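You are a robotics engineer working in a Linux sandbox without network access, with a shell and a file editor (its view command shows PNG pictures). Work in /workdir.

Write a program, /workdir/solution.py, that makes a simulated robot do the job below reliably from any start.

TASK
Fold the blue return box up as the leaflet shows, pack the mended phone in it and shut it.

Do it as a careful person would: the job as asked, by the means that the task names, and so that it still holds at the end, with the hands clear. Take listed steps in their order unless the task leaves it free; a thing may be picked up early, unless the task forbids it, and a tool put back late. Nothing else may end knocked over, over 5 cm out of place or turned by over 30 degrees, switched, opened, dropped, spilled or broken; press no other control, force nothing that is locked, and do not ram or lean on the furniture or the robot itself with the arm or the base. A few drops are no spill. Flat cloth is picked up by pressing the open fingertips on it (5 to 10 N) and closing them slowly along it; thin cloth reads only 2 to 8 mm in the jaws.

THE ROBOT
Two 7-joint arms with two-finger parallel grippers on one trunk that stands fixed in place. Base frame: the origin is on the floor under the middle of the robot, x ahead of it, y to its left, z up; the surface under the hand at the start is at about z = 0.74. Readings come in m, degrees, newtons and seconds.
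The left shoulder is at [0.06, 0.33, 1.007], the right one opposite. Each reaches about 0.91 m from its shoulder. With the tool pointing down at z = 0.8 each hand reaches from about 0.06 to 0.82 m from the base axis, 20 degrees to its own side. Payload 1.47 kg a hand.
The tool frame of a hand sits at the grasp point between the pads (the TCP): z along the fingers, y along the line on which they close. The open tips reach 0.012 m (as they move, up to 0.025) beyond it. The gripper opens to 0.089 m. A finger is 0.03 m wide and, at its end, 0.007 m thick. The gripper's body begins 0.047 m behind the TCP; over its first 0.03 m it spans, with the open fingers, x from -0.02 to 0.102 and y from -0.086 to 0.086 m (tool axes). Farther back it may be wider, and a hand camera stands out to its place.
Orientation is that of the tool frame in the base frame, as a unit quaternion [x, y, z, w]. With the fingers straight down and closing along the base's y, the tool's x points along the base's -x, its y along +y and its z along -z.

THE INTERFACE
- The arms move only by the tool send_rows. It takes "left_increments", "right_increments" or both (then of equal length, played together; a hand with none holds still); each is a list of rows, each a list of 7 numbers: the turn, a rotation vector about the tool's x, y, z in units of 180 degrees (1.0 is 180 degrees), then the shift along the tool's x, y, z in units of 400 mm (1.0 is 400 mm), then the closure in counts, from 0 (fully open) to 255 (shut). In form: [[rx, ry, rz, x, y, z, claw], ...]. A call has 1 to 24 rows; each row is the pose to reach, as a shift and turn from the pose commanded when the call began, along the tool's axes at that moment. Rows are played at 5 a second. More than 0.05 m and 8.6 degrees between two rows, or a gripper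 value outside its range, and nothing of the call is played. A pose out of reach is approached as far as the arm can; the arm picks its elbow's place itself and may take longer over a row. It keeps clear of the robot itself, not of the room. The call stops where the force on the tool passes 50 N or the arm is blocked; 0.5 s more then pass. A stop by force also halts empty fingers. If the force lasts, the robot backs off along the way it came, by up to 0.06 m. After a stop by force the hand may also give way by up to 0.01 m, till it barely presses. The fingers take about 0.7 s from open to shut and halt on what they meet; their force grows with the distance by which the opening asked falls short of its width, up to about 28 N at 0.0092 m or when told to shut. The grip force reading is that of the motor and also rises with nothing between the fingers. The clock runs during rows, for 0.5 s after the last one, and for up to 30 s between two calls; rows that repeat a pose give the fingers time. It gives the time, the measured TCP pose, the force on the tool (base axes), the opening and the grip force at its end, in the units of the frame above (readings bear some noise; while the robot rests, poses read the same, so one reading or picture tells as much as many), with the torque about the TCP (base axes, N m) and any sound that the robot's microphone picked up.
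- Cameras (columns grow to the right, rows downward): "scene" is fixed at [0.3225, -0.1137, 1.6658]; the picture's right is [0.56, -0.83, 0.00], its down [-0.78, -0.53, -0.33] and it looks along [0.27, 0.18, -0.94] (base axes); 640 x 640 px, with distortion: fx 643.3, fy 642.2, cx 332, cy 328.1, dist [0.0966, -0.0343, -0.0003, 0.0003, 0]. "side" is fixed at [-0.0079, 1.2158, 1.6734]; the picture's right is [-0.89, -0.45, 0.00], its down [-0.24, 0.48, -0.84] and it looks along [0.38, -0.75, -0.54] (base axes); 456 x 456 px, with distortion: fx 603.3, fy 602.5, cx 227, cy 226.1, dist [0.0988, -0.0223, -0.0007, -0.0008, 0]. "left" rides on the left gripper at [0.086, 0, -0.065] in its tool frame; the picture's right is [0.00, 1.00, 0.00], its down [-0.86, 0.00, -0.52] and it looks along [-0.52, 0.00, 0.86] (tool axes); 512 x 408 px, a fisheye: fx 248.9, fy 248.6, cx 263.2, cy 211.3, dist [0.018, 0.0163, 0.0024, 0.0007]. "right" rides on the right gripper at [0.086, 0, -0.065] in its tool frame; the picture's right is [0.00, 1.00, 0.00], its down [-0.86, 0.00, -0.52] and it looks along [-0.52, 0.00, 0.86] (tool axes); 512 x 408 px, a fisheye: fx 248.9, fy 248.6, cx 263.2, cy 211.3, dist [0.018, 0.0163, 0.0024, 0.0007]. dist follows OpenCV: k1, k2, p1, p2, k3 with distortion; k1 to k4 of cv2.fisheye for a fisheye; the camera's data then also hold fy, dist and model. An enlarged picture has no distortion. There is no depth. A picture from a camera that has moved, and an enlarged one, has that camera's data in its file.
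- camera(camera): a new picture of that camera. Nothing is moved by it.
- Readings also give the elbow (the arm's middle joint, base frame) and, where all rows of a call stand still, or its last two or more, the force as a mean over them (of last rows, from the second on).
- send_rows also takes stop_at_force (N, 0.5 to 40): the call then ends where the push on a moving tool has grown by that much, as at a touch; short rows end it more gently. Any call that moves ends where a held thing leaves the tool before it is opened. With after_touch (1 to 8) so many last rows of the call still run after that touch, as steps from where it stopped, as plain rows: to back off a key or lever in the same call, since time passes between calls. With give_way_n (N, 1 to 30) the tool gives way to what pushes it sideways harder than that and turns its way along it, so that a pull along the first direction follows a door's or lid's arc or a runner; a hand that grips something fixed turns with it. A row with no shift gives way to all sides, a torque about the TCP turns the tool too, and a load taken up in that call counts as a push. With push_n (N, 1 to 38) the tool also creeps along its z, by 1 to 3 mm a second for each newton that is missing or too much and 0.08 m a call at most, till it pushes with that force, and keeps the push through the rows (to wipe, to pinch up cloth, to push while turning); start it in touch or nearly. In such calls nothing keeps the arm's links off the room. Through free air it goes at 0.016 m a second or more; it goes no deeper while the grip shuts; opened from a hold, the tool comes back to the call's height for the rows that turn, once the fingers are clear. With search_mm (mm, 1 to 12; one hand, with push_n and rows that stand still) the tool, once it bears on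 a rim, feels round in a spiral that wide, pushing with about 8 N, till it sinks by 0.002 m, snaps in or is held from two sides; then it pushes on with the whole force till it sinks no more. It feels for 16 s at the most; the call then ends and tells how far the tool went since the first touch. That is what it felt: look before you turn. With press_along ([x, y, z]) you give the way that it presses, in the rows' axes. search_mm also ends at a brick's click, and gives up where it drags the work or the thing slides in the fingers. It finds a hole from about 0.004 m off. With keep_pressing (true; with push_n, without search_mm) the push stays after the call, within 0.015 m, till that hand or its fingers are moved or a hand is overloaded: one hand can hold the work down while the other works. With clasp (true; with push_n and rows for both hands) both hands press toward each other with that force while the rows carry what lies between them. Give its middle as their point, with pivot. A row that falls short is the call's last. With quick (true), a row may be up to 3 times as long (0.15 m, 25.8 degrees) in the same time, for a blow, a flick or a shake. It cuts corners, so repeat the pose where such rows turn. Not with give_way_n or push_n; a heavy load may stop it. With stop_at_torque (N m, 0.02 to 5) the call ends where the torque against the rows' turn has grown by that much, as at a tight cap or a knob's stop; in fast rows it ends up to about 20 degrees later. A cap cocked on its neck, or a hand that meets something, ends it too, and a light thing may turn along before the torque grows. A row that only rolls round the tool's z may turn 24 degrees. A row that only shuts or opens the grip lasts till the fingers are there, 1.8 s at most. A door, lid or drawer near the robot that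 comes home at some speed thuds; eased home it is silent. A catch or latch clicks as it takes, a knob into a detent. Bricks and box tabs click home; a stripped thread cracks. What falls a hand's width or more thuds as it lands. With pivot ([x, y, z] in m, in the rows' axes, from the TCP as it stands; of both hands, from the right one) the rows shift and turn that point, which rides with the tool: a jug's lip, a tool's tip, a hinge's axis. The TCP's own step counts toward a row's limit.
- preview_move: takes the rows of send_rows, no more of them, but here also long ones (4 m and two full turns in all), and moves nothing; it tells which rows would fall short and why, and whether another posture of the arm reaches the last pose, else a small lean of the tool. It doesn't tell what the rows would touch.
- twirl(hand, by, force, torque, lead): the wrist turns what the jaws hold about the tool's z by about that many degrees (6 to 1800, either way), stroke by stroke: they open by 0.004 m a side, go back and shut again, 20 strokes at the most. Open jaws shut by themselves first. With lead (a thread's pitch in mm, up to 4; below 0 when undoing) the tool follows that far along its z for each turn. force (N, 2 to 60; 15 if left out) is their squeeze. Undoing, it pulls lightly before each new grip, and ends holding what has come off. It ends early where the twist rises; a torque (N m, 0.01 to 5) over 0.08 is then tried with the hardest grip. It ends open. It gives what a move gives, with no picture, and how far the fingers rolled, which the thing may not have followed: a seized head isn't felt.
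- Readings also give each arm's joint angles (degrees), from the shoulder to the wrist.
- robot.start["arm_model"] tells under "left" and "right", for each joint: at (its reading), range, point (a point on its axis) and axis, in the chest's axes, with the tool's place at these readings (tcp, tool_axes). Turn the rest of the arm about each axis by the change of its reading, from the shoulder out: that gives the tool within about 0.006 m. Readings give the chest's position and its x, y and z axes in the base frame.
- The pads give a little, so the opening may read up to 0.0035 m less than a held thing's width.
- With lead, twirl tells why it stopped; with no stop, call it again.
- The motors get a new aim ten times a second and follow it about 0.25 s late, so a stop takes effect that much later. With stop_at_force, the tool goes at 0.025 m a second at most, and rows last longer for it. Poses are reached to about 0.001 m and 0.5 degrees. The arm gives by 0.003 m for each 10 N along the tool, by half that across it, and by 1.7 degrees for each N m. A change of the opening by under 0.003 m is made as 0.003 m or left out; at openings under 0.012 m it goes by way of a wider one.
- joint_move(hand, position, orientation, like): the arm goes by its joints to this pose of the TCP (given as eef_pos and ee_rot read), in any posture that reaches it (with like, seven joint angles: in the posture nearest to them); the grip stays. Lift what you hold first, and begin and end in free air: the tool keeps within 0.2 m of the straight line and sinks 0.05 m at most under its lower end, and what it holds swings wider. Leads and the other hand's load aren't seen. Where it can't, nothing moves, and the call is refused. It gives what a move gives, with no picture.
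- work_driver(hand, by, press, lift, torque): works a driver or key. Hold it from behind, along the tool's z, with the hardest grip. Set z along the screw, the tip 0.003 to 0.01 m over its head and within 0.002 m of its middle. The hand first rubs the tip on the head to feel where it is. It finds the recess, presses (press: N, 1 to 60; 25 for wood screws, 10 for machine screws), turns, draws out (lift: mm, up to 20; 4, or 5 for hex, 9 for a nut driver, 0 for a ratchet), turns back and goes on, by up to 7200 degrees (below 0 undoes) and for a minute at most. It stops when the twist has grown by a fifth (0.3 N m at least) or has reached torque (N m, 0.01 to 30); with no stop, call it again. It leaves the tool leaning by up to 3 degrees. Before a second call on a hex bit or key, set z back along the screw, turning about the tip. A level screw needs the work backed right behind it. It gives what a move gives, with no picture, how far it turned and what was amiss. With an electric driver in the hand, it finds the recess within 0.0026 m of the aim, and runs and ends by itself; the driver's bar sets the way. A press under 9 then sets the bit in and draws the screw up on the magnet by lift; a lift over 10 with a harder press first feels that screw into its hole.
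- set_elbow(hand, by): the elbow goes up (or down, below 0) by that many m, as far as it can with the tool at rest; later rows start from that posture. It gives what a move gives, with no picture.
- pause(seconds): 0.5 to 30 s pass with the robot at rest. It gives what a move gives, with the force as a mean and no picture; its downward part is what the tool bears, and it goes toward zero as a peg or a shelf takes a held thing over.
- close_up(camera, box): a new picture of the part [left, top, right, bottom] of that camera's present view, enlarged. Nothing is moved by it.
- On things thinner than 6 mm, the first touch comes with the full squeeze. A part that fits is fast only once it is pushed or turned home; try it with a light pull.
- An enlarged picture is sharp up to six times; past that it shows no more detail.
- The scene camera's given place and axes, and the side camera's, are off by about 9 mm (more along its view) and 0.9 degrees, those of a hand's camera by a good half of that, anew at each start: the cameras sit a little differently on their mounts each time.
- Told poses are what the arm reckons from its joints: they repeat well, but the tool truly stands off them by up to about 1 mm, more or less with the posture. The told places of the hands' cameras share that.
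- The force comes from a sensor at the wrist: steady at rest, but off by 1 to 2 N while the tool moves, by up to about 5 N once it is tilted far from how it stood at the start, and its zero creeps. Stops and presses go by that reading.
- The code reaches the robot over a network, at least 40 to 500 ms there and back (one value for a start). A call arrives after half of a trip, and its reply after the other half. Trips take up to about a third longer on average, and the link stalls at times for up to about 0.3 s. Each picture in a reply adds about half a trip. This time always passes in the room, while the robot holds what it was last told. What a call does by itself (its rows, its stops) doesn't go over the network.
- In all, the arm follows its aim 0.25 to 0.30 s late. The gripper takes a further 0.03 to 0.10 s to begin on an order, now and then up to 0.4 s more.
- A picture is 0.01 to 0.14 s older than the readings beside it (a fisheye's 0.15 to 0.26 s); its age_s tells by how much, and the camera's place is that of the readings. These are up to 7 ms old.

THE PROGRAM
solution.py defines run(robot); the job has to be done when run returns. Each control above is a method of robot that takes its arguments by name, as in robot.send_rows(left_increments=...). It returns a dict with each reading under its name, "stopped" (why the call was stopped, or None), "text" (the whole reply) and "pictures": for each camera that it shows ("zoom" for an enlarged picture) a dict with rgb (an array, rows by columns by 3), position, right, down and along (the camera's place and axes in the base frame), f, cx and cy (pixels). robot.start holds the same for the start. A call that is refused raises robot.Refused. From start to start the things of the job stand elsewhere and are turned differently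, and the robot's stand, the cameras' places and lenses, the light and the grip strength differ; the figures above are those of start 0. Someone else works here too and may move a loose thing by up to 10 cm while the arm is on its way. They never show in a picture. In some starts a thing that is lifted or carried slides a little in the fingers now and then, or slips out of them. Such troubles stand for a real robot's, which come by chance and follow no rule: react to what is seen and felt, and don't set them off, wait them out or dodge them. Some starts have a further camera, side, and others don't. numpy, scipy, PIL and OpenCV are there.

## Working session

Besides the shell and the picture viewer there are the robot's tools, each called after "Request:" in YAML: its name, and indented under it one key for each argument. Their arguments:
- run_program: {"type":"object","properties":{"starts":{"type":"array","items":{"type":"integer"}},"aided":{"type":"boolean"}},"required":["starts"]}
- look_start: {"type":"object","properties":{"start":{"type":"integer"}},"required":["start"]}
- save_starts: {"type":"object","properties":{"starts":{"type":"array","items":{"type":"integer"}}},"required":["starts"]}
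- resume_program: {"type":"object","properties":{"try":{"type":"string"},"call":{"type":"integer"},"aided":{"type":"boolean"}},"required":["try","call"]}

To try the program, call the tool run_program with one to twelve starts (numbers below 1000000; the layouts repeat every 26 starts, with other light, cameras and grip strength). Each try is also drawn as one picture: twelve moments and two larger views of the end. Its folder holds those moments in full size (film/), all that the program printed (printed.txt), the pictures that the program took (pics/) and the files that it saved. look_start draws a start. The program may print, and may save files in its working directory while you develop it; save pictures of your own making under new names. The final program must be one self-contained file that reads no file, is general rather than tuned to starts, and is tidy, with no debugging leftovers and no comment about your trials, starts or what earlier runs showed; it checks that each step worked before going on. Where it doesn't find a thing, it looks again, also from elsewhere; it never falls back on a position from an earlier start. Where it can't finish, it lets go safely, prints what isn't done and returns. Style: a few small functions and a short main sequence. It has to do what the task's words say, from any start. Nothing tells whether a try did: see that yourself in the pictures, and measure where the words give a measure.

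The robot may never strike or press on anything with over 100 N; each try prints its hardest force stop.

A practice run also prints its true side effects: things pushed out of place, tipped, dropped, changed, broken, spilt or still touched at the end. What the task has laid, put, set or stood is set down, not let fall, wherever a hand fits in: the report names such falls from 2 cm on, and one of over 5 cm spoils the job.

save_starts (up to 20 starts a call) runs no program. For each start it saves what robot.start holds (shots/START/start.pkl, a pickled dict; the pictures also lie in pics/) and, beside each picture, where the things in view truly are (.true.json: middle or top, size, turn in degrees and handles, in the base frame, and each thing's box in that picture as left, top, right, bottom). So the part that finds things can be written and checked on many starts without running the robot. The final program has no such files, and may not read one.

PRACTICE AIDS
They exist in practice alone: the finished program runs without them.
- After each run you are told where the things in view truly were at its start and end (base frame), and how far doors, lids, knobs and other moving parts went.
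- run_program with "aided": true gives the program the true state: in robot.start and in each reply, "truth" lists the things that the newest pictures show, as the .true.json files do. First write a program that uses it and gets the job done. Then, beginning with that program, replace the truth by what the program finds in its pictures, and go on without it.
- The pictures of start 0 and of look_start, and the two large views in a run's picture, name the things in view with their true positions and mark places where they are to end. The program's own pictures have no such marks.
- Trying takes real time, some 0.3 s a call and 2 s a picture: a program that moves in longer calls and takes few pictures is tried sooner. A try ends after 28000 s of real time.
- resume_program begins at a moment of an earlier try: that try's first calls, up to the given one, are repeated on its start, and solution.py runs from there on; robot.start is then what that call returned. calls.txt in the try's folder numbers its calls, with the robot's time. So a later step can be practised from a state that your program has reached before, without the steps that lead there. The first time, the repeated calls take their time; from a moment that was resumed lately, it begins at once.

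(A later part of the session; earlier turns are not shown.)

Request:
resume_program:
  try: "030_start6"
  call: 89
  aided: true

```text
start 6: the program ran to its end; ended at 339 s after 61 calls; force stops 0; side effects: none; picture: runs/033_start6/film.png
truly, at the start (base frame, m): blue return box middle [0.458, 0.104, 0.741], turned -96.0 degrees; mended phone middle [0.56, -0.242, 0.748], turned 41.0 degrees; blue return box inside top [0.462, 0.104, 0.743], turned -96.0 degrees; blue return box left inner wall middle [0.475, 0.28, 0.741], turned to 0.0 degrees (shut 90.0, open 0.0); blue return box left wall top middle [0.473, 0.253, 0.741], turned to 0.0 degrees (shut 90.0, open 0.0); blue return box left outer wall middle [0.47, 0.226, 0.741], turned to 0.0 degrees (shut 90.0, open 0.0); blue return box left back ear middle [0.548, 0.215, 0.741], turned to 0.0 degrees (shut 90.0, open 0.0); blue return box right inner wall middle [0.44, -0.072, 0.741], turned to 0.0 degrees (shut 90.0, open 0.0); blue return box left front ear middle [0.391, 0.231, 0.741], turned to -0.0 degrees (shut 90.0, open 0.0); blue return box left lid wing middle [0.629, 0.192, 0.741], turned to 0.0 degrees (shut 90.0, open 0.0); blue return box right wall top middle [0.443, -0.045, 0.741], turned to 0.0 degrees (shut 90.0, open 0.0); blue return box right outer wall middle [0.445, -0.018, 0.741], turned to 0.0 degrees (shut 90.0, open 0.0); blue return box back wall middle [0.538, 0.096, 0.741], turned to -0.0 degrees (shut 90.0, open 0.0); blue return box right front ear middle [0.367, -0.007, 0.741], turned to -0.0 degrees (shut 90.0, open 0.0); blue return box right back ear middle [0.525, -0.022, 0.741], turned to 0.0 degrees (shut 90.0, open 0.0); blue return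 box front wall middle [0.378, 0.112, 0.741], turned to 0.0 degrees (shut 90.0, open 0.0)
truly, at the end (base frame, m): blue return box middle [0.482, 0.076, 0.741], turned 89.0 degrees; mended phone middle [0.56, -0.242, 0.748], turned 41.0 degrees; blue return box inside top [0.478, 0.076, 0.743], turned 89.0 degrees; blue return box left front ear middle [0.525, -0.031, 0.771], turned to 63.8 degrees (shut 90.0, open 0.0); blue return box left back ear middle [0.435, -0.029, 0.771], turned to 63.1 degrees (shut 90.0, open 0.0); blue return box left lid wing middle [0.389, -0.011, 0.843], turned to 87.4 degrees (shut 90.0, open 0.0); blue return box lid middle [0.377, 0.077, 0.832], turned to -8.6 degrees (shut 90.0, open 0.0); blue return box right lid wing middle [0.392, 0.165, 0.843], turned to 89.1 degrees (shut 90.0, open 0.0); blue return box left outer wall middle [0.48, -0.047, 0.742], turned to 0.0 degrees (shut 90.0, open 0.0); blue return box back wall middle [0.416, 0.077, 0.764], turned to 66.6 degrees (shut 90.0, open 0.0); blue return box front wall middle [0.548, 0.075, 0.763], turned to 67.1 degrees (shut 90.0, open 0.0); blue return box left wall top middle [0.48, -0.074, 0.742], turned to -0.0 degrees (shut 90.0, open 0.0); blue return box tuck flap middle [0.354, 0.078, 0.898], turned to 46.8 degrees (shut 90.0, open 0.0); blue return box left inner wall middle [0.479, -0.101, 0.742], turned to -0.0 degrees (shut 90.0, open 0.0); blue return box right back ear middle [0.418, 0.196, 0.762], turned to 0.2 degrees (shut 90.0, open 0.0); blue return box right front ear middle [0.549, 0.194, 0.762], turned to 0.1 degrees (shut 90.0, open 0.0)
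truly, parts that move: blue return box left inner wall turns from 90 (shut) to 0 (open) degrees: 0 at the start, -0.1 to 0.4 on the way, -0 at the end; blue return box left wall top turns from 90 (shut) to 0 (open) degrees: 0 at the start, 0 to 0.3 on the way, -0 at the end; blue return box left outer wall turns from 90 (shut) to 0 (open) degrees: 0 at the start, 0 to 0.8 on the way, 0 at the end; blue return box left back ear turns from 90 (shut) to 0 (open) degrees: 0 at the start, 0 to 134.9 on the way, 63.1 at the end; blue return box right inner wall turns from 90 (shut) to 0 (open) degrees: 0 at the start, 0 to 0 on the way, -0 at the end; blue return box left front ear turns from 90 (shut) to 0 (open) degrees: -0 at the start, -0 to 132.7 on the way, 63.8 at the end; blue return box left lid wing turns from 90 (shut) to 0 (open) degrees: 0 at the start, 0 to 87.6 on the way, 87.4 at the end; blue return box right wall top turns from 90 (shut) to 0 (open) degrees: 0 at the start, 0 to 0 on the way, -0 at the end
66 lbe=135 low=0 lwt=-0 liw=-0
296s off s=175.4 z=70.1 w=0 F=(0.4,-0.4,0.2) el=[-31 129] [483,75,89,t0] fw=70 bw=67 lfe=66 lbe=68 low=0 lwt=-0 liw=-0
301s table -1.0 s=209.6 z=1.0 w=45 F=(-0.2,-1.5,3.7) el=[-28 127] [483,75,89,t0] fw=70 bw=67 lfe=66 lbe=68 low=0 lwt=-0 liw=-0
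303s edge 199.0 s=200.3 z=0.8 w=46 F=(2.7,-0.5,4.3) el=[-28 126] [483,75,89,t0] fw=70 bw=67 lfe=66 lbe=68 low=0 lwt=-0 liw=-0
304s edge 196.8 s=199.6 z=0.7 w=46 F=(4.8,-1.8,5.3) el=[-28 126] [483,75,89,t0] fw=70 bw=67 lfe=66 lbe=68 low=0 lwt=-0 liw=-0
305s edge 195.8 s=199.5 z=0.7 w=46 F=(5.4,-0.7,5.1) el=[-28 126] [483,75,89,t0] fw=70 bw=67 lfe=66 lbe=68 low=0 lwt=-0 liw=-0
310s lifted s=173.3 z=65.9 w=45 F=(-0.1,-0.4,0.2) el=[-30 129] [483,75,89,t0] fw=70 bw=67 lfe=66 lbe=68 low=0 lwt=0 liw=0
314s rest s=219.4 z=6.2 w=0 F=(0.4,-0.2,0.7) el=[-33 127] [483,75,89,t0] fw=70 bw=67 lfe=66 lbe=68 low=0 lwt=0 liw=0
320s up s=103.8 z=81.6 w=0 F=(0.4,-0.3,0.5) el=[-30 128] [483,75,89,t0] fw=70 bw=67 lfe=66 lbe=68 low=0 lwt=-0 liw=-0
321s roll 10 s=98.4 z=86.6 w=25 F=(0.2,-0.2,0.3) el=[-30 128] [483,75,89,t0] fw=70 bw=67 lfe=66 lbe=68 low=0 lwt=-0 liw=-0
322s roll 35 s=81.8 z=82.6 w=50 F=(-0.4,-0.0,-0.2) el=[-29 128] [483,75,89,t0] fw=70 bw=67 lfe=66 lbe=68 low=0 lwt=-0 liw=-0
323s roll 65 s=67.7 z=68.8 w=50 F=(-0.1,-0.3,0.6) el=[-28 127] [483,75,89,t0] fw=70 bw=67 lfe=66 lbe=68 low=0 lwt=-0 liw=-0
324s roll 90 s=62.7 z=55.0 w=50 F=(0.1,-0.1,0.4) el=[-27 127] [483,75,89,t0] fw=70 bw=67 lfe=66 lbe=68 low=0 lwt=-0 liw=-0
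326s roll 105 s=63.5 z=46.6 w=40 F=(-0.1,-0.3,0.2) el=[-26 126] [483,75,89,t0] fw=70 bw=67 lfe=66 lbe=68 low=0 lwt=-0 liw=-0
327s roll 120 s=63.8 z=37.5 w=36 F=(0.1,-0.3,0.2) el=[-25 126] [483,75,89,t0] fw=70 bw=67 lfe=66 lbe=68 low=0 lwt=-0 liw=-0
329s roll 135 s=65.8 z=27.5 w=32 F=(-0.3,-0.5,0.6) el=[-24 125] [483,75,89,t0] fw=70 bw=67 lfe=66 lbe=68 low=0 lwt=-0 liw=-0
330s roll 150 s=72.1 z=20.5 w=26 F=(-0.3,-0.1,0.1) el=[-23 125] [483,75,89,t0] fw=70 bw=67 lfe=66 lbe=68 low=0 lwt=-0 liw=-0
331s roll 165 s=80.4 z=15.0 w=18 F=(-0.1,-0.1,0.1) el=[-23 125] [483,75,89,t0] fw=70 bw=67 lfe=66 lbe=68 low=0 lwt=-0 liw=-0
332s pinch s=95.3 z=14.7 w=0 F=(-0.2,-0.0,0.2) el=[-23 125] [483,75,89,t0] fw=70 bw=67 lfe=66 lbe=68 low=0 lwt=-0 liw=-0
336s free s=94.9 z=85.3 w=35 F=(-0.1,-0.1,0.3) el=[-25 127] [483,75,89,t0] fw=67 bw=67 lfe=64 lbe=63 low=0 lwt=-0 liw=-0
339s end [482,76,89,t0] bw=67 fw=67 l=-9 lbe=63 lfe=64 liw=-0 llw=87 low=0 lwt=-0 rbe=0 rfe=0 riw=-0 rlw=89 row=0 rwt=-0 tf=47
```

```bash
cd /workdir; head -22 runs/033_start6/printed.txt | cut -c1-200
```

```text
219s hold s=15.1 z=2.7 w=0 F=(3.7,-4.2,20.3) el=[-24 124] [485,47,0,t0] fw=70 bw=13 l=0 tf=60
221s under s=204.8 z=19.7 w=0 F=(0.4,0.4,0.3) el=[ 38 124] [485,47,0,t0] fw=70 bw=14 l=0 tf=60
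222s lid up s=192.3 z=56.3 w=0 F=(1.3,0.6,-0.4) el=[ 37 126] [485,47,0,t0] fw=70 bw=25 l=4 tf=60
224s lid up s=147.9 z=97.6 w=0 F=(2.1,1.1,-0.5) el=[ 35 128] [485,47,0,t0] fw=70 bw=45 l=10 tf=60
227s lid up s=66.9 z=106.4 w=0 F=(2.4,0.3,0.2) el=[ 32 129] [485,47,0,t0] fw=70 bw=82 l=8 tf=60
228s down s=64.8 z=37.9 w=0 F=(3.7,-0.5,2.1) el=[ 33 127] [485,47,0,t0] fw=70 bw=85 l=2 tf=60
230s push 100 s=56.9 z=36.5 w=0 F=(5.0,-0.1,2.3) el=[ 32 127] [486,47,0,t0] fw=70 bw=94 l=2 tf=60
230s push 110 s=51.1 z=35.5 w=0 F=(6.8,-0.9,4.0) el=[ 32 127] [486,47,0,t0] fw=70 bw=103 l=-2 tf=60
231s push 120 s=46.2 z=33.9 w=0 F=(8.5,-1.4,6.6) el=[ 32 127] [486,47,0,t0] fw=70 bw=110 l=-10 tf=53
232s push 130 s=40.8 z=31.6 w=0 F=(10.6,-2.4,10.1) el=[ 32 126] [486,47,0,t0] fw=70 bw=119 l=-20 tf=42
232s holder s=14.6 z=2.8 w=0 F=(1.9,-1.7,18.1) el=[-25 124] [486,47,0,t0] fw=70 bw=119 l=-20 tf=42
257s off s=239.3 z=120.1 w=0 F=(0.5,0.3,-0.1) el=[ 33 130] [486,46,0,t0] fw=70 bw=68 l=-9 tf=47
264s pinched 2.8 [485,41,0,t0] fw=90 bw=65 l=-9 tf=47
271s swivelled [482,75,89,t0] fw=70 bw=63 l=-9 tf=47
274s turned [482,75,89,t0] bw=63 fw=70 l=-9 lbe=0 lfe=0 liw=-0 llw=88 low=0 lwt=-0 rbe=0 rfe=0 riw=-0 rlw=89 row=0 rwt=0 tf=47
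280s hold s=16.1 z=2.8 w=0 F=(-0.7,-1.6,14.2) el=[ 29 126] [482,75,89,t0] fw=70 bw=63 lfe=0 lbe=0 low=0 lwt=-0 liw=-0
286s ear s=75.3 z=12.6 w=0 F=(0.8,-0.2,0.4) el=[-28 124] [483,75,89,t0] fw=70 bw=63 lfe=133 lbe=0 low=0 lwt=-0 liw=-0
288s off s=175.5 z=70.1 w=0 F=(0.3,0.2,0.1) el=[-32 128] [483,75,89,t0] fw=70 bw=63 lfe=67 lbe=0 low=0 lwt=-0 liw=-0
294s ear s=76.2 z=13.0 w=0 F=(1.0,-0.6,0.5) el=[-28 126] [483,75,89,t0] fw=70 bw=68 lfe=66 lbe=135 low=0 lwt=-0 liw=-0
296s off s=175.4 z=70.1 w=0 F=(0.4,-0.4,0.2) el=[-31 129] [483,75,89,t0] fw=70 bw=67 lfe=66 lbe=68 low=0 lwt=-0 liw=-0
301s table -1.0 s=209.6 z=1.0 w=45 F=(-0.2,-1.5,3.7) el=[-28 127] [483,75,89,t0] fw=70 bw=67 lfe=66 lbe=68 low=0 lwt=-0 liw=-0
303s edge 199.0 s=200.3 z=0.8 w=46 F=(2.7,-0.5,4.3) el=[-28 126] [483,75,89,t0] fw=70 bw=67 lfe=66 lbe=68 low=0 lwt=-0 liw=-0
```

```bash
cd /workdir && ls && wc -l src/*.py dev/*.py && cat src/a_rig.py
```

```text
__pycache__
dev
mk.sh
pics
runs
shots
solution.py
src
start0
  188 src/a_rig.py
   41 src/c_place.py
  145 src/d_fold.py
   34 src/e_sides.py
   45 src/z_dev.py
   22 dev/cam.py
   40 dev/d1.py
   22 dev/d2.py
   27 dev/e1.py
   20 dev/e2.py
   19 dev/e3.py
   26 dev/e4.py
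   16 dev/e5.py
   26 dev/e6.py
    9 dev/film.py
   14 dev/geo.py
   32 dev/h1.py
   24 dev/ik.py
   13 dev/ik2.py
  172 dev/lib.py
   12 dev/mont.py
   14 dev/o1.py
   37 dev/p1.py
   14 dev/room.py
   13 dev/w1.py
   21 dev/w2.py
    9 dev/wall.py
 1055 total
import cv2
import numpy as np
from scipy.spatial.transform import Rotation

TABLE = 740.0                      # all lengths are in mm, all angles in degrees
UP = np.array([0.0, 0.0, 1.0])
SIDE = {'left': 1, 'right': -1}
OTHER = {'left': 'right', 'right': 'left'}
WIDE = 88.8


class Trouble(Exception):
    """A step did not work and cannot be made good."""


def sin(a):
    return np.sin(np.radians(a))


def cos(a):
    return np.cos(np.radians(a))


def wrap(a, period=360):
    return (a + period / 2) % period - period / 2


def turn(axis, angle):
    return Rotation.from_rotvec(np.asarray(axis, float) * np.radians(angle)).as_matrix()


def pointing_down(heading):
    """Tool axes with the fingers down and the hand camera toward this heading."""
    return turn(UP, heading) @ np.diag([1.0, -1.0, -1.0])


def reach(width):
    """How far the fingertips stand beyond the TCP at this opening."""
    return np.interp(width, [0, 10, 20, 40, 60, 75, WIDE], [24.6, 25.1, 25.2, 24.1, 20.9, 16.8, 12.1])


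def tips_at(point, axes, width):
    """The pose (TCP, axes, opening) with the middle of the fingertips at this point."""
    return np.asarray(point, float) - axes[:, 2] * reach(width), axes, width


class Rig:
    """The two arms, driven by absolute poses."""

    def __init__(self, robot):
        self.robot, self.aim = robot, {}
        self.note(robot.start)
        for hand in SIDE:
            self.aim[hand] = (*self.pose(hand), self.width(hand) * (self.width(hand) > 2))

    def note(self, reply):
        self.read = reply
        return reply

    def pose(self, hand):
        return 1000 * np.array(self.read[hand + '_eef_pos']), Rotation.from_quat(self.read[hand + '_ee_rot']).as_matrix()

    def width(self, hand):
        return 1000 * self.read[hand + '_gripper_width']

    def force(self, hand):
        return np.array(self.read[hand + '_ft_force'])

    def tips(self, hand):
        point, axes = self.pose(hand)
        return point + axes[:, 2] * reach(self.width(hand))

    def settle(self, hand):
        self.aim[hand] = (*self.pose(hand), self.aim[hand][2])

    def steps(self, hand, way, step, swing):
        out, (p0, r0, w0) = [], self.aim[hand]
        for p, r, w in way:
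            spin = Rotation.from_matrix(r0.T @ r).as_rotvec()
            n = int(max(np.linalg.norm(p - p0) / step, np.degrees(np.linalg.norm(spin)) / swing, abs(w - w0) / 25)) + 1
            out += [(p0 + (p - p0) * k, r0 @ Rotation.from_rotvec(spin * k).as_matrix(), w0 + (w - w0) * k)
                    for k in np.arange(1, n + 1) / n]
            p0, r0, w0 = p, r, w
        return out

    def rows(self, hand, poses):
        p0, r0, _ = self.aim[hand]
        return [[*(Rotation.from_matrix(r0.T @ r).as_rotvec() / np.pi).tolist(), *(r0.T @ (p - p0) / 400).tolist(),
                 float(np.clip(255 * (1 - w / WIDE), 0, 255))] for p, r, w in poses]

    def move(self, ways, step=35, swing=8, along=-UP, **options):
        """Run each hand through its poses; gives the reason if the move was stopped."""
        runs = {hand: self.steps(hand, way, step, swing) for hand, way in ways.items()}
        count = max(map(len, runs.values()))
        runs = {hand: run + run[-1:] * (count - len(run)) for hand, run in runs.items()}
        for first in range(0, count, 24):
            part = {hand: run[first:first + 24] for hand, run in runs.items()}
            if 'push_n' in options:
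                options['press_along'] = (self.aim[next(iter(ways))][1].T @ along).tolist()
            self.note(self.robot.send_rows(**{h + '_increments': self.rows(h, p) for h, p in part.items()}, **options))
            for hand in part:
                self.aim[hand] = part[hand][-1]
                if self.read['stopped'] or 'push_n' in options:
                    self.settle(hand)
            if self.read['stopped']:
                break
        return self.read['stopped']

    def go(self, hand, *way, **options):
        return self.move({hand: way}, **options)

    def shifted(self, hand, by, width=None):
        point, axes, opening = self.aim[hand]
        return point + by, axes, opening if width is None else width

    def rest(self, hand):
        """Stand still in free air for a steady reading."""
        self.go(hand, *[self.aim[hand]] * 2)
        self.settle(hand)

    def rise(self, hands, by):
        """Lift the hands off whatever they press on."""
        ways = {hand: [self.shifted(hand, UP * by)] for hand in hands}
        for _ in range(2):
            self.move(ways, step=20)
            for hand in hands:
                self.settle(hand)

    def heading(self, hand):
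        """Where the hand camera points, counted along the wrist's free range."""
        axes = self.aim[hand][1]
        upright = Rotation.align_vectors([-UP], [axes[:, 2]])[0].apply(axes[:, 0])
        middle = -20 * SIDE[hand]
        return middle + wrap(np.degrees(np.arctan2(upright[1], upright[0])) - middle)

    def swing(self, hand, point, heading, width):
        """Poses that take the fingertips to a point while the wrist turns to a heading."""
        start, begin = self.aim[hand][0], self.heading(hand)
        goal = tips_at(point, pointing_down(heading), width)[0]
        n = int(abs(heading - begin) / 45) + 1
        return [(start + (goal - start) * k, pointing_down(begin + (heading - begin) * k), width)
                for k in np.arange(1, n + 1) / n]


class Box:
    """The box's frame: the middle of its floor on the table, x along its length, y toward the lid."""

    def __init__(self, x, y, yaw):
        self.centre, self.yaw, self.axes = np.array([x, y, TABLE]), yaw, turn(UP, yaw)

    def at(self, points):
        return self.centre + np.asarray(points, float) @ self.axes.T

    def local(self, points):
        return (np.asarray(points, float) - self.centre) @ self.axes


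class Lane:
    """One hand's view of a box that lies about square to the robot.

    s runs from the box's middle out to the hand's own side, v away from the robot and z up."""

    def __init__(self, box, hand, v=0):
        self.box, self.hand, self.v = box, hand, v
        self.skew = wrap(box.yaw, 90)
        self.ahead = turn(UP, self.skew)[:, 0]
        self.out = SIDE[hand] * turn(UP, self.skew)[:, 1]

    def pose(self, s, z, lean=0, width=0, pad=0, v=None, pitch=0):
        """Fingertips at (s, z), the tool leaning outward; pad +1 or -1 puts the outer or inner pad there."""
        axes = turn(np.cross(UP, self.ahead), pitch) @ turn(np.cross(UP, self.out), lean) @ pointing_down(self.skew)
        across = -axes[:, 1] * SIDE[self.hand]
        point = self.box.centre + self.out * s + self.ahead * (self.v if v is None else v) + UP * z
        return tips_at(point - across * pad * width / 2, axes, width)

    def where(self, rig, pad=0):
        """(s, z) of the fingertips as measured."""
        point = rig.tips(self.hand) - rig.pose(self.hand)[1][:, 1] * SIDE[self.hand] * pad * rig.width(self.hand) / 2
        return (point - self.box.centre) @ self.out, point[2] - TABLE


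def park(rig, hand):
    """Bring a hand to its own side, high up, with the elbow up and the wrist in mid range."""
    point, axes, _ = tips_at([450, 230 * SIDE[hand], TABLE + 230], pointing_down(0), 0)
    like = np.array([-35, -10, 10, 125, 0, 65, -20]) * [SIDE[hand], 1, SIDE[hand], 1, 1, 1, SIDE[hand]]
    rig.note(rig.robot.joint_move(hand=hand, position=(point / 1000).tolist(), like=like.tolist(),
                                  orientation=Rotation.from_matrix(axes).as_quat().tolist()))
    rig.settle(hand)
```

```bash
cd /workdir && cat src/c_place.py src/d_fold.py src/e_sides.py src/z_dev.py dev/w1.py dev/w2.py
```

```text
HALF_OUTLINE = [(0, -93.5), (8, -96.5), (11, -104.5), (96.5, -104.5), (122, -100), (149, -87), (149, -56), (201.5, -51.5),
                (201.5, 51.5), (149, 56), (149, 87), (122, 100), (96.5, 104.7), (88, 105), (99, 112), (110, 123), (128, 156),
                (128, 197), (88, 211), (83.5, 214.3), (83.5, 240), (80, 250), (71, 257.5), (61, 260)]
OUTLINE = np.array(HALF_OUTLINE + [(-x, y) for x, y in HALF_OUTLINE[:0:-1]], np.float32)
MIDDLE = np.array([0.0, 45.0, 0.0])


def stroke(rig, box, by, shift):
    """Press two fingertips on the flat blank and turn and slide it about its middle."""
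    middle, arms = box.at(MIDDLE), {}
    for hand in SIDE:
        outward = SIDE[hand] * turn(UP, -by / 2)[:, 1]
        radius = next(r for r in range(125, 0, -5)
                      if cv2.pointPolygonTest(OUTLINE, box.local(middle + r * outward)[:2].tolist(), True) > 24)
        arms[hand] = radius * outward

    def pose(hand, k, z):
        return tips_at(middle + k * shift + turn(UP, k * by) @ arms[hand] + UP * z, pointing_down((k - 0.5) * by), 0)

    rig.move({hand: [pose(hand, 0, 45), pose(hand, 0, 10)] for hand in SIDE})
    rig.move({hand: [pose(hand, 0, 0)] * 3 for hand in SIDE}, step=4)
    rig.move({hand: [rig.aim[hand]] * 3 for hand in SIDE}, push_n=15)
    depth = {hand: rig.tips(hand)[2] - TABLE for hand in SIDE}
    rig.move({hand: [pose(hand, k, depth[hand]) for k in np.linspace(0, 1, 9)[1:]] for hand in SIDE}, step=15, push_n=15)
    rig.rise(SIDE, 45)


def square_up(rig, eyes):
    """Bring the flat blank in front of the robot with its lid to the left."""
    spot = np.array([np.clip(500, eyes.edge + 140, eyes.edge + 190), 95, TABLE])
    for _ in range(12):
        box = eyes.blank()
        by, shift = wrap(-box.yaw), spot - box.at(MIDDLE)
        if abs(by) < 5 and np.linalg.norm(shift) < 18:
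            return box
        if np.linalg.norm(shift) > 45:
            by = 0
        stroke(rig, box, np.clip(1.1 * by, -66, 66), 1.1 * shift)
    raise Trouble('the blank could not be slid into place')


def hold(rig, lane, s, force=16, lean=30, v=None, above=9):
    """Keep the card pressed on the table with shut fingertips."""
    hand = lane.hand
    rig.go(hand, lane.pose(s, 75, lean, v=v), lane.pose(s, above, lean, v=v))
    toward = np.array([60, 330 * SIDE[hand], 0]) - rig.tips(hand) * [1, 1, 0]
    if above > 9:
        rig.go(hand, *[rig.aim[hand]] * 8, push_n=force / 2)
    rig.go(hand, *[rig.aim[hand]] * 9, push_n=force, keep_pressing=True, along=0.4 * toward / np.linalg.norm(toward) - UP)
    log(rig, 'hold', lane, K)


def raise_edge(rig, lane, hinge, edge, force, angle):
    """Catch a flat panel's edge with one finger pad and swing it up, so that it stays a little raised."""
    hand = lane.hand

    def pad(s, z, lean=6):
        return lane.pose(s, z, lean, 45, 1)

    rig.go(hand, pad(edge + 8, 60), pad(edge + 8, 7), step=25)
    rig.rest(hand)
    zero, z = rig.force(hand), -1
    for _ in range(6):
        rig.go(hand, *[pad(edge + 8, z)] * 3, step=4)
        excess = (rig.force(hand) - zero)[2] - 3
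        log(rig, f'table {z:.1f}', lane, K, 1)
        if abs(excess) < 1.5:
            break
        z += excess / 2
    s = edge - force / 2
    for _ in range(6):
        rig.go(hand, *[pad(s, z)] * 3, step=3)
        felt = rig.force(hand) - zero
        missing = force + 0.3 * felt[2] - felt @ lane.out
        log(rig, f'edge {s:.1f}', lane, K, 1)
        if missing < 1:
            break
        s -= min(missing * 0.7, 3.5)
    radius, z = s - hinge, lane.where(rig, 1)[1]
    rig.go(hand, *[pad(hinge + radius * cos(a), z + (edge - hinge) * sin(a), 6 + 0.45 * a) for a in np.linspace(0, angle, 21)], step=10)
    log(rig, 'lifted', lane, K, 1)
    s, z = lane.where(rig, 1)
    rig.go(hand, pad(s + 20, z + 12, 30), lane.pose(edge + 25, max(z + 12, 50), 35), step=15)


def slip_under(rig, lane, edge, depth=8, lean=35):
    """Put the shut fingertips under a raised edge."""
    rig.go(lane.hand, lane.pose(edge + 25, 55, lean), lane.pose(edge + 20, 18, lean), step=20)
    rig.settle(lane.hand)
    rig.go(lane.hand, lane.pose(edge + 18, 6, lean), step=10)
    log(rig, 'rest', lane, K)
    rig.go(lane.hand, lane.pose(edge - depth, 6, lean), step=8)


def behind(lane, hinge, radius, angle, lean=35):
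    """The pose in which the shut fingertips bear on the outside of a panel that stands at this angle."""
    return lane.pose(hinge + radius * cos(angle) + 1.5 * sin(angle) + 6.5 * cos(lean),
                     1.5 + radius * sin(angle) - 1.5 * cos(angle) - 6.5 * sin(lean), lean)


def crease(rig, lane, hinge, radius, angle, seconds):
    """Push a panel over from beneath, let the fold set, and back away."""
    rig.go(lane.hand, *[behind(lane, hinge, radius, a) for a in np.linspace(35, angle, 10)], step=10)
    log(rig, 'over', lane, K)
    if seconds:
        rig.note(rig.robot.pause(seconds=seconds))
    rig.go(lane.hand, behind(lane, hinge, radius, (90 + angle) / 2), behind(lane, hinge, radius, 90), lane.pose(hinge + 1.6 * radius, radius, 35),
           lane.pose(hinge + 1.8 * radius, radius + 45, 30), step=15)
    log(rig, 'off', lane, K)


def swivel(rig, hand, box, grip, heading, goal, about=MIDDLE):
    """Pinch an upright panel at this point of the box, and slide and turn the box to the goal."""
    by = wrap(goal.yaw - box.yaw)
    rig.go(hand, *rig.swing(hand, box.at(grip) + 55 * UP, heading, 45))
    rig.go(hand, tips_at(box.at(grip), pointing_down(heading), 45), step=20)
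    rig.go(hand, tips_at(box.at(grip), pointing_down(heading), 0))
    log(rig, f'pinched {rig.width(hand):.1f}', None, K)
    way = []
    for k in np.linspace(0, 1, 13)[1:]:
        point = box.at(about) * (1 - k) + goal.at(about) * k + turn(UP, box.yaw + k * by) @ (grip - about)
        way.append(tips_at(point, pointing_down(heading + k * by), 0))
    rig.go(hand, *way, step=25)
    rig.go(hand, tips_at(point, pointing_down(heading + by), 45))
    rig.rise([hand], 65)
    log(rig, 'swivelled', None, K)


def crease_wings(rig, box):
    for hand in SIDE:
        work, other = Lane(box, hand, 176), Lane(box, OTHER[hand], 165)
        rig.go(hand, work.pose(150, 80, 20))
        hold(rig, other, 15, lean=17)
        raise_edge(rig, work, 87, 128, 7, 50)
        slip_under(rig, work, 128)
        crease(rig, work, 87, 30, 150, 10)
        rig.rise([other.hand], 70)


def raise_front(rig, box):
    left, right = Lane(box, 'left', -32), Lane(box, 'right', -32)
    rig.go('right', *rig.swing('right', box.at((-32, -125, 80)), left.skew, 0))
    hold(rig, left, 82, 20, 15)
    raise_edge(rig, right, -56.4, 104.5, 6, 44)
    slip_under(rig, right, 104.5, 10)
    rig.rise(['left'], 45)
    hold(rig, left, -8, 18, 35, above=25)
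    crease(rig, right, 56.4, 35, 130, 20)


def crease_flap(rig, box):
    left, right = Lane(box, 'left', -25), Lane(box, 'right', -25)
    rig.rise(['left'], 75)
    rig.go('left', left.pose(120, 110, 30), left.pose(285, 100, 35))
    hold(rig, right, 5, 10, 5, above=25)
    slip_under(rig, left, 260, 10)
    rig.rise(['right'], 90)
    rig.go('right', right.pose(-160, 100, 35))
    hold(rig, right, -160, 18, 35, above=30)
    crease(rig, left, 214.3, 33, 135, 0)
    rig.rise(['right'], 90)


def raise_back(rig, box):
    left, right = Lane(box, 'left', -15), Lane(box, 'right', -15)
    rig.go('right', right.pose(15, 100, 15))
    hold(rig, right, 16, 17, 15, above=25)
    left = Lane(true_box(), 'left', -15)
    rig.go('left', left.pose(245, 60, 50), left.pose(235, 20, 57), left.pose(205, 20, 57), step=20)
    log(rig, 'under', left, K)
    for part in ((15, 20, 25), (32, 40, 50), (60, 70, 80, 88)):
        rig.go('left', *[behind(left, 56.4, np.interp(a, [30, 88], [146, 110]), a, np.interp(a, [30, 88], [57, 48])) for a in part], step=15)
        log(rig, 'lid up', left, K)
    left = Lane(true_box(), 'left', -15)
    rig.go('left', behind(left, 56.4, 42, 88, 48), step=12)
    log(rig, 'down', left, K)
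    for a in (100, 110, 120, 130):
        rig.go('left', behind(left, 56.4, 40, a, 48), step=8)
        log(rig, f'push {a}', left, K)
    log(rig, 'holder', right, K)
    rig.note(rig.robot.pause(seconds=20))
    rig.go('left', *[behind(left, 56.4, 38, a, 48) for a in (110, 90)], left.pose(110, 35, 48), left.pose(210, 50, 45), left.pose(240, 120, 20), step=15)
    log(rig, 'off', left, K)
    rig.rise(['right'], 75)


def fold_ear(rig, lane, end):
    """Sweep an ear in past square; end is +1 for the front wall's ear and -1 for the back wall's."""
    def pose(s, inward, z=12):
        return lane.pose(s, z, 35, v=end * (56.4 - inward))

    rig.go(lane.hand, pose(175, -45, 70), pose(150, -45, 25), pose(123, -42), step=25)
    rig.go(lane.hand, *[pose(*p) for p in ((123, -5), (120, 10), (113, 25), (101, 38), (85, 40), (76, 38))], step=10)
    log(rig, 'ear', lane, K)
    rig.go(lane.hand, pose(110, 42), pose(145, 45, 20), pose(175, 45, 70), step=20)
    log(rig, 'off', lane, K)


def roll_wall(rig, lane):
    """Stand the outer wall up, roll the inner wall over the ears and pinch it home."""
    hand = lane.hand

    def finger(fold, radius, lean, width):
        lead = 1.5 + 6.5 * max(cos(fold + lean), 0)
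        return lane.pose(98.3 - 7 * sin(fold / 2) - radius * sin(fold) + lead * cos(fold),
                         49.4 + 7 * cos(fold / 2) + radius * cos(fold) + lead * sin(fold), lean, width, -1)

    rig.go(hand, *[behind(lane, 98.3, 85, a) for a in np.linspace(20, 90, 8)], step=12)
    log(rig, 'up', lane, K)
    for fold, radius, lean, width in ((10, 30, 30, 25), (35, 30, 25, 50), (65, 30, 20, 50), (90, 30, 20, 50), (105, 30, 15, 40), (120, 32, 10, 36),
                                      (135, 35, 5, 32), (150, 36, 0, 26), (165, 36, 0, 18)):
        rig.go(hand, finger(fold, radius, lean, width), step=8)
        log(rig, f'roll {fold}', lane, K, -1)
    rig.go(hand, *[lane.pose(95, 15, 0, 0)] * 3)
    log(rig, 'pinch', lane, K)
    rig.go(hand, lane.pose(95, 15, 0, 35))
    rig.rise([hand], 70)
    log(rig, 'free', lane, K)




# ---- dev helpers
np.set_printoptions(suppress=True, precision=1, linewidth=160)
TRUTH = {}; K = 'x'
_note = Rig.note
def _noted(self, reply):
    for t in reply.get('truth', []) or []:
        TRUTH[t['name'].replace('blue return box ', '')] = t
    if reply.get('stopped') and 'as much as was asked' not in reply['stopped']:
        print('  STOP', reply['stopped'][:100])
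    if reply.get('sound') or reply.get('sounds'): print('  SOUND', reply.get('sound') or reply.get('sounds'))
    return _note(self, reply)
Rig.note = _noted
def true_box():
    t = TRUTH['blue return box']; b = Box(t['centre'][0] * 1000, t['centre'][1] * 1000, t['yaw'])
    if t['tilt'] > 1 and 'back wall' in TRUTH:
        p = np.array(TRUTH['back wall']['pivot']) * 1000 - b.axes @ [0, 56.4, 0]; b = Box(p[0], p[1], t['yaw'])
    return b
def angles(keys=None):
    A = {''.join(w[0] for w in k.split()): t['now'] for k, t in TRUTH.items() if isinstance(t, dict) and 'now' in t}
    return ' '.join(f'{k}={A[k]:.0f}' for k in (keys.split() if keys else sorted(A)) if k in A)
def log(rig, tag, lane=None, keys=None, pad=0):
    t = TRUTH.get('blue return box'); s = f"{rig.read['time']:.0f}s {tag}"
    if lane:
        f = rig.force(lane.hand); a, z = lane.where(rig, pad)
        s += f" s={a:.1f} z={z:.1f} w={rig.width(lane.hand):.0f} F=({f @ lane.out:.1f},{f @ lane.ahead:.1f},{f[2]:.1f}) el={np.round(np.array(rig.read[lane.hand + '_elbow'])[1:] * 100).astype(int)}"
    if t: s += f" [{t['centre'][0] * 1000:.0f},{t['centre'][1] * 1000:.0f},{t['yaw']:.0f},t{t['tilt']}]"
    print(s, angles(keys))
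def _project(pic, P):
    d = np.asarray(P, float) / 1000 - pic['position']; X, Y, Z = d @ pic['right'], d @ pic['down'], d @ pic['along']
    if pic.get('model') == 'fisheye':
        r = np.hypot(X, Y); s = np.arctan2(r, Z) / max(r, 1e-9)
    else: s = 1 / Z
    return pic['f'] * X * s + pic['cx'], pic['f'] * Y * s + pic['cy']
def snap(rig, cam, P, half=60):
    pic = rig.robot.camera(camera=cam)['pictures'][cam]; H, W = pic['rgb'].shape[:2]
    u, v = _project(pic, P); u = np.clip(u, half, W - half); v = np.clip(v, half, H - half)
    rig.robot.close_up(camera=cam, box=[int(u - half), int(v - half), int(u + half), int(v + half)])

class TrueEyes:
    def __init__(self, rig, edge=320): self.rig, self.edge = rig, edge
    def blank(self):
        self.rig.note(self.rig.robot.camera(camera='scene')) if False else None
        b = true_box(); log(self.rig, 'look', None, 'x'); return b
def run(robot):
    global K
    rig = Rig(robot); K = 'llw rlw'
    for h in SIDE: park(rig, h)
    crease_wings(rig, true_box())
    box = true_box(); rig.go('right', Lane(box, 'right').pose(220, 120))
    swivel(rig, 'left', box, np.array([-87, 176, 12]), wrap(box.yaw, 90), Box(490, 45, 0))
    box = true_box(); rig.go('left', *rig.swing('left', box.at((-32, 110, 110)), 0, 0))
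    K = 'fw bw l tf'
    raise_front(rig, box)
    crease_flap(rig, true_box())
    raise_back(rig, true_box())
    log(rig, 'end')
def run(robot):
    global K
    rig = Rig(robot); K = 'fw bw l tf'
    raise_back(rig, true_box())
    box = true_box()
    swivel(rig, 'right', box, np.array([-35, -62, 18]), wrap(box.yaw, 90), Box(480, 75, 90), np.zeros(3))
    box = true_box(); rig.go('right', *rig.swing('right', box.at((-60, -20, 130)), 0, 0))
    log(rig, 'turned')
    for hand in ('right',):
        K = 'fw bw ' + ('lfe lbe low lwt liw' if hand == 'right' else 'rfe rbe row rwt riw')
        W, H = Lane(box, hand), Lane(box, OTHER[hand])
        rig.move({hand: [W.pose(175, 120, 20)], H.hand: [H.pose(200, 130, 15, v=20), H.pose(20, 110, 15)]})
        hold(rig, H, 15, 13, 15)
        W = Lane(true_box(), hand)
        fold_ear(rig, W, 1); fold_ear(rig, W, -1)
        W = Lane(true_box(), hand)
        raise_edge(rig, W, 98.3, 201.5, 5, 40)
        slip_under(rig, W, 201.5, 15)
        roll_wall(rig, Lane(true_box(), hand))
        rig.rise([H.hand], 90)
    log(rig, 'end')
```

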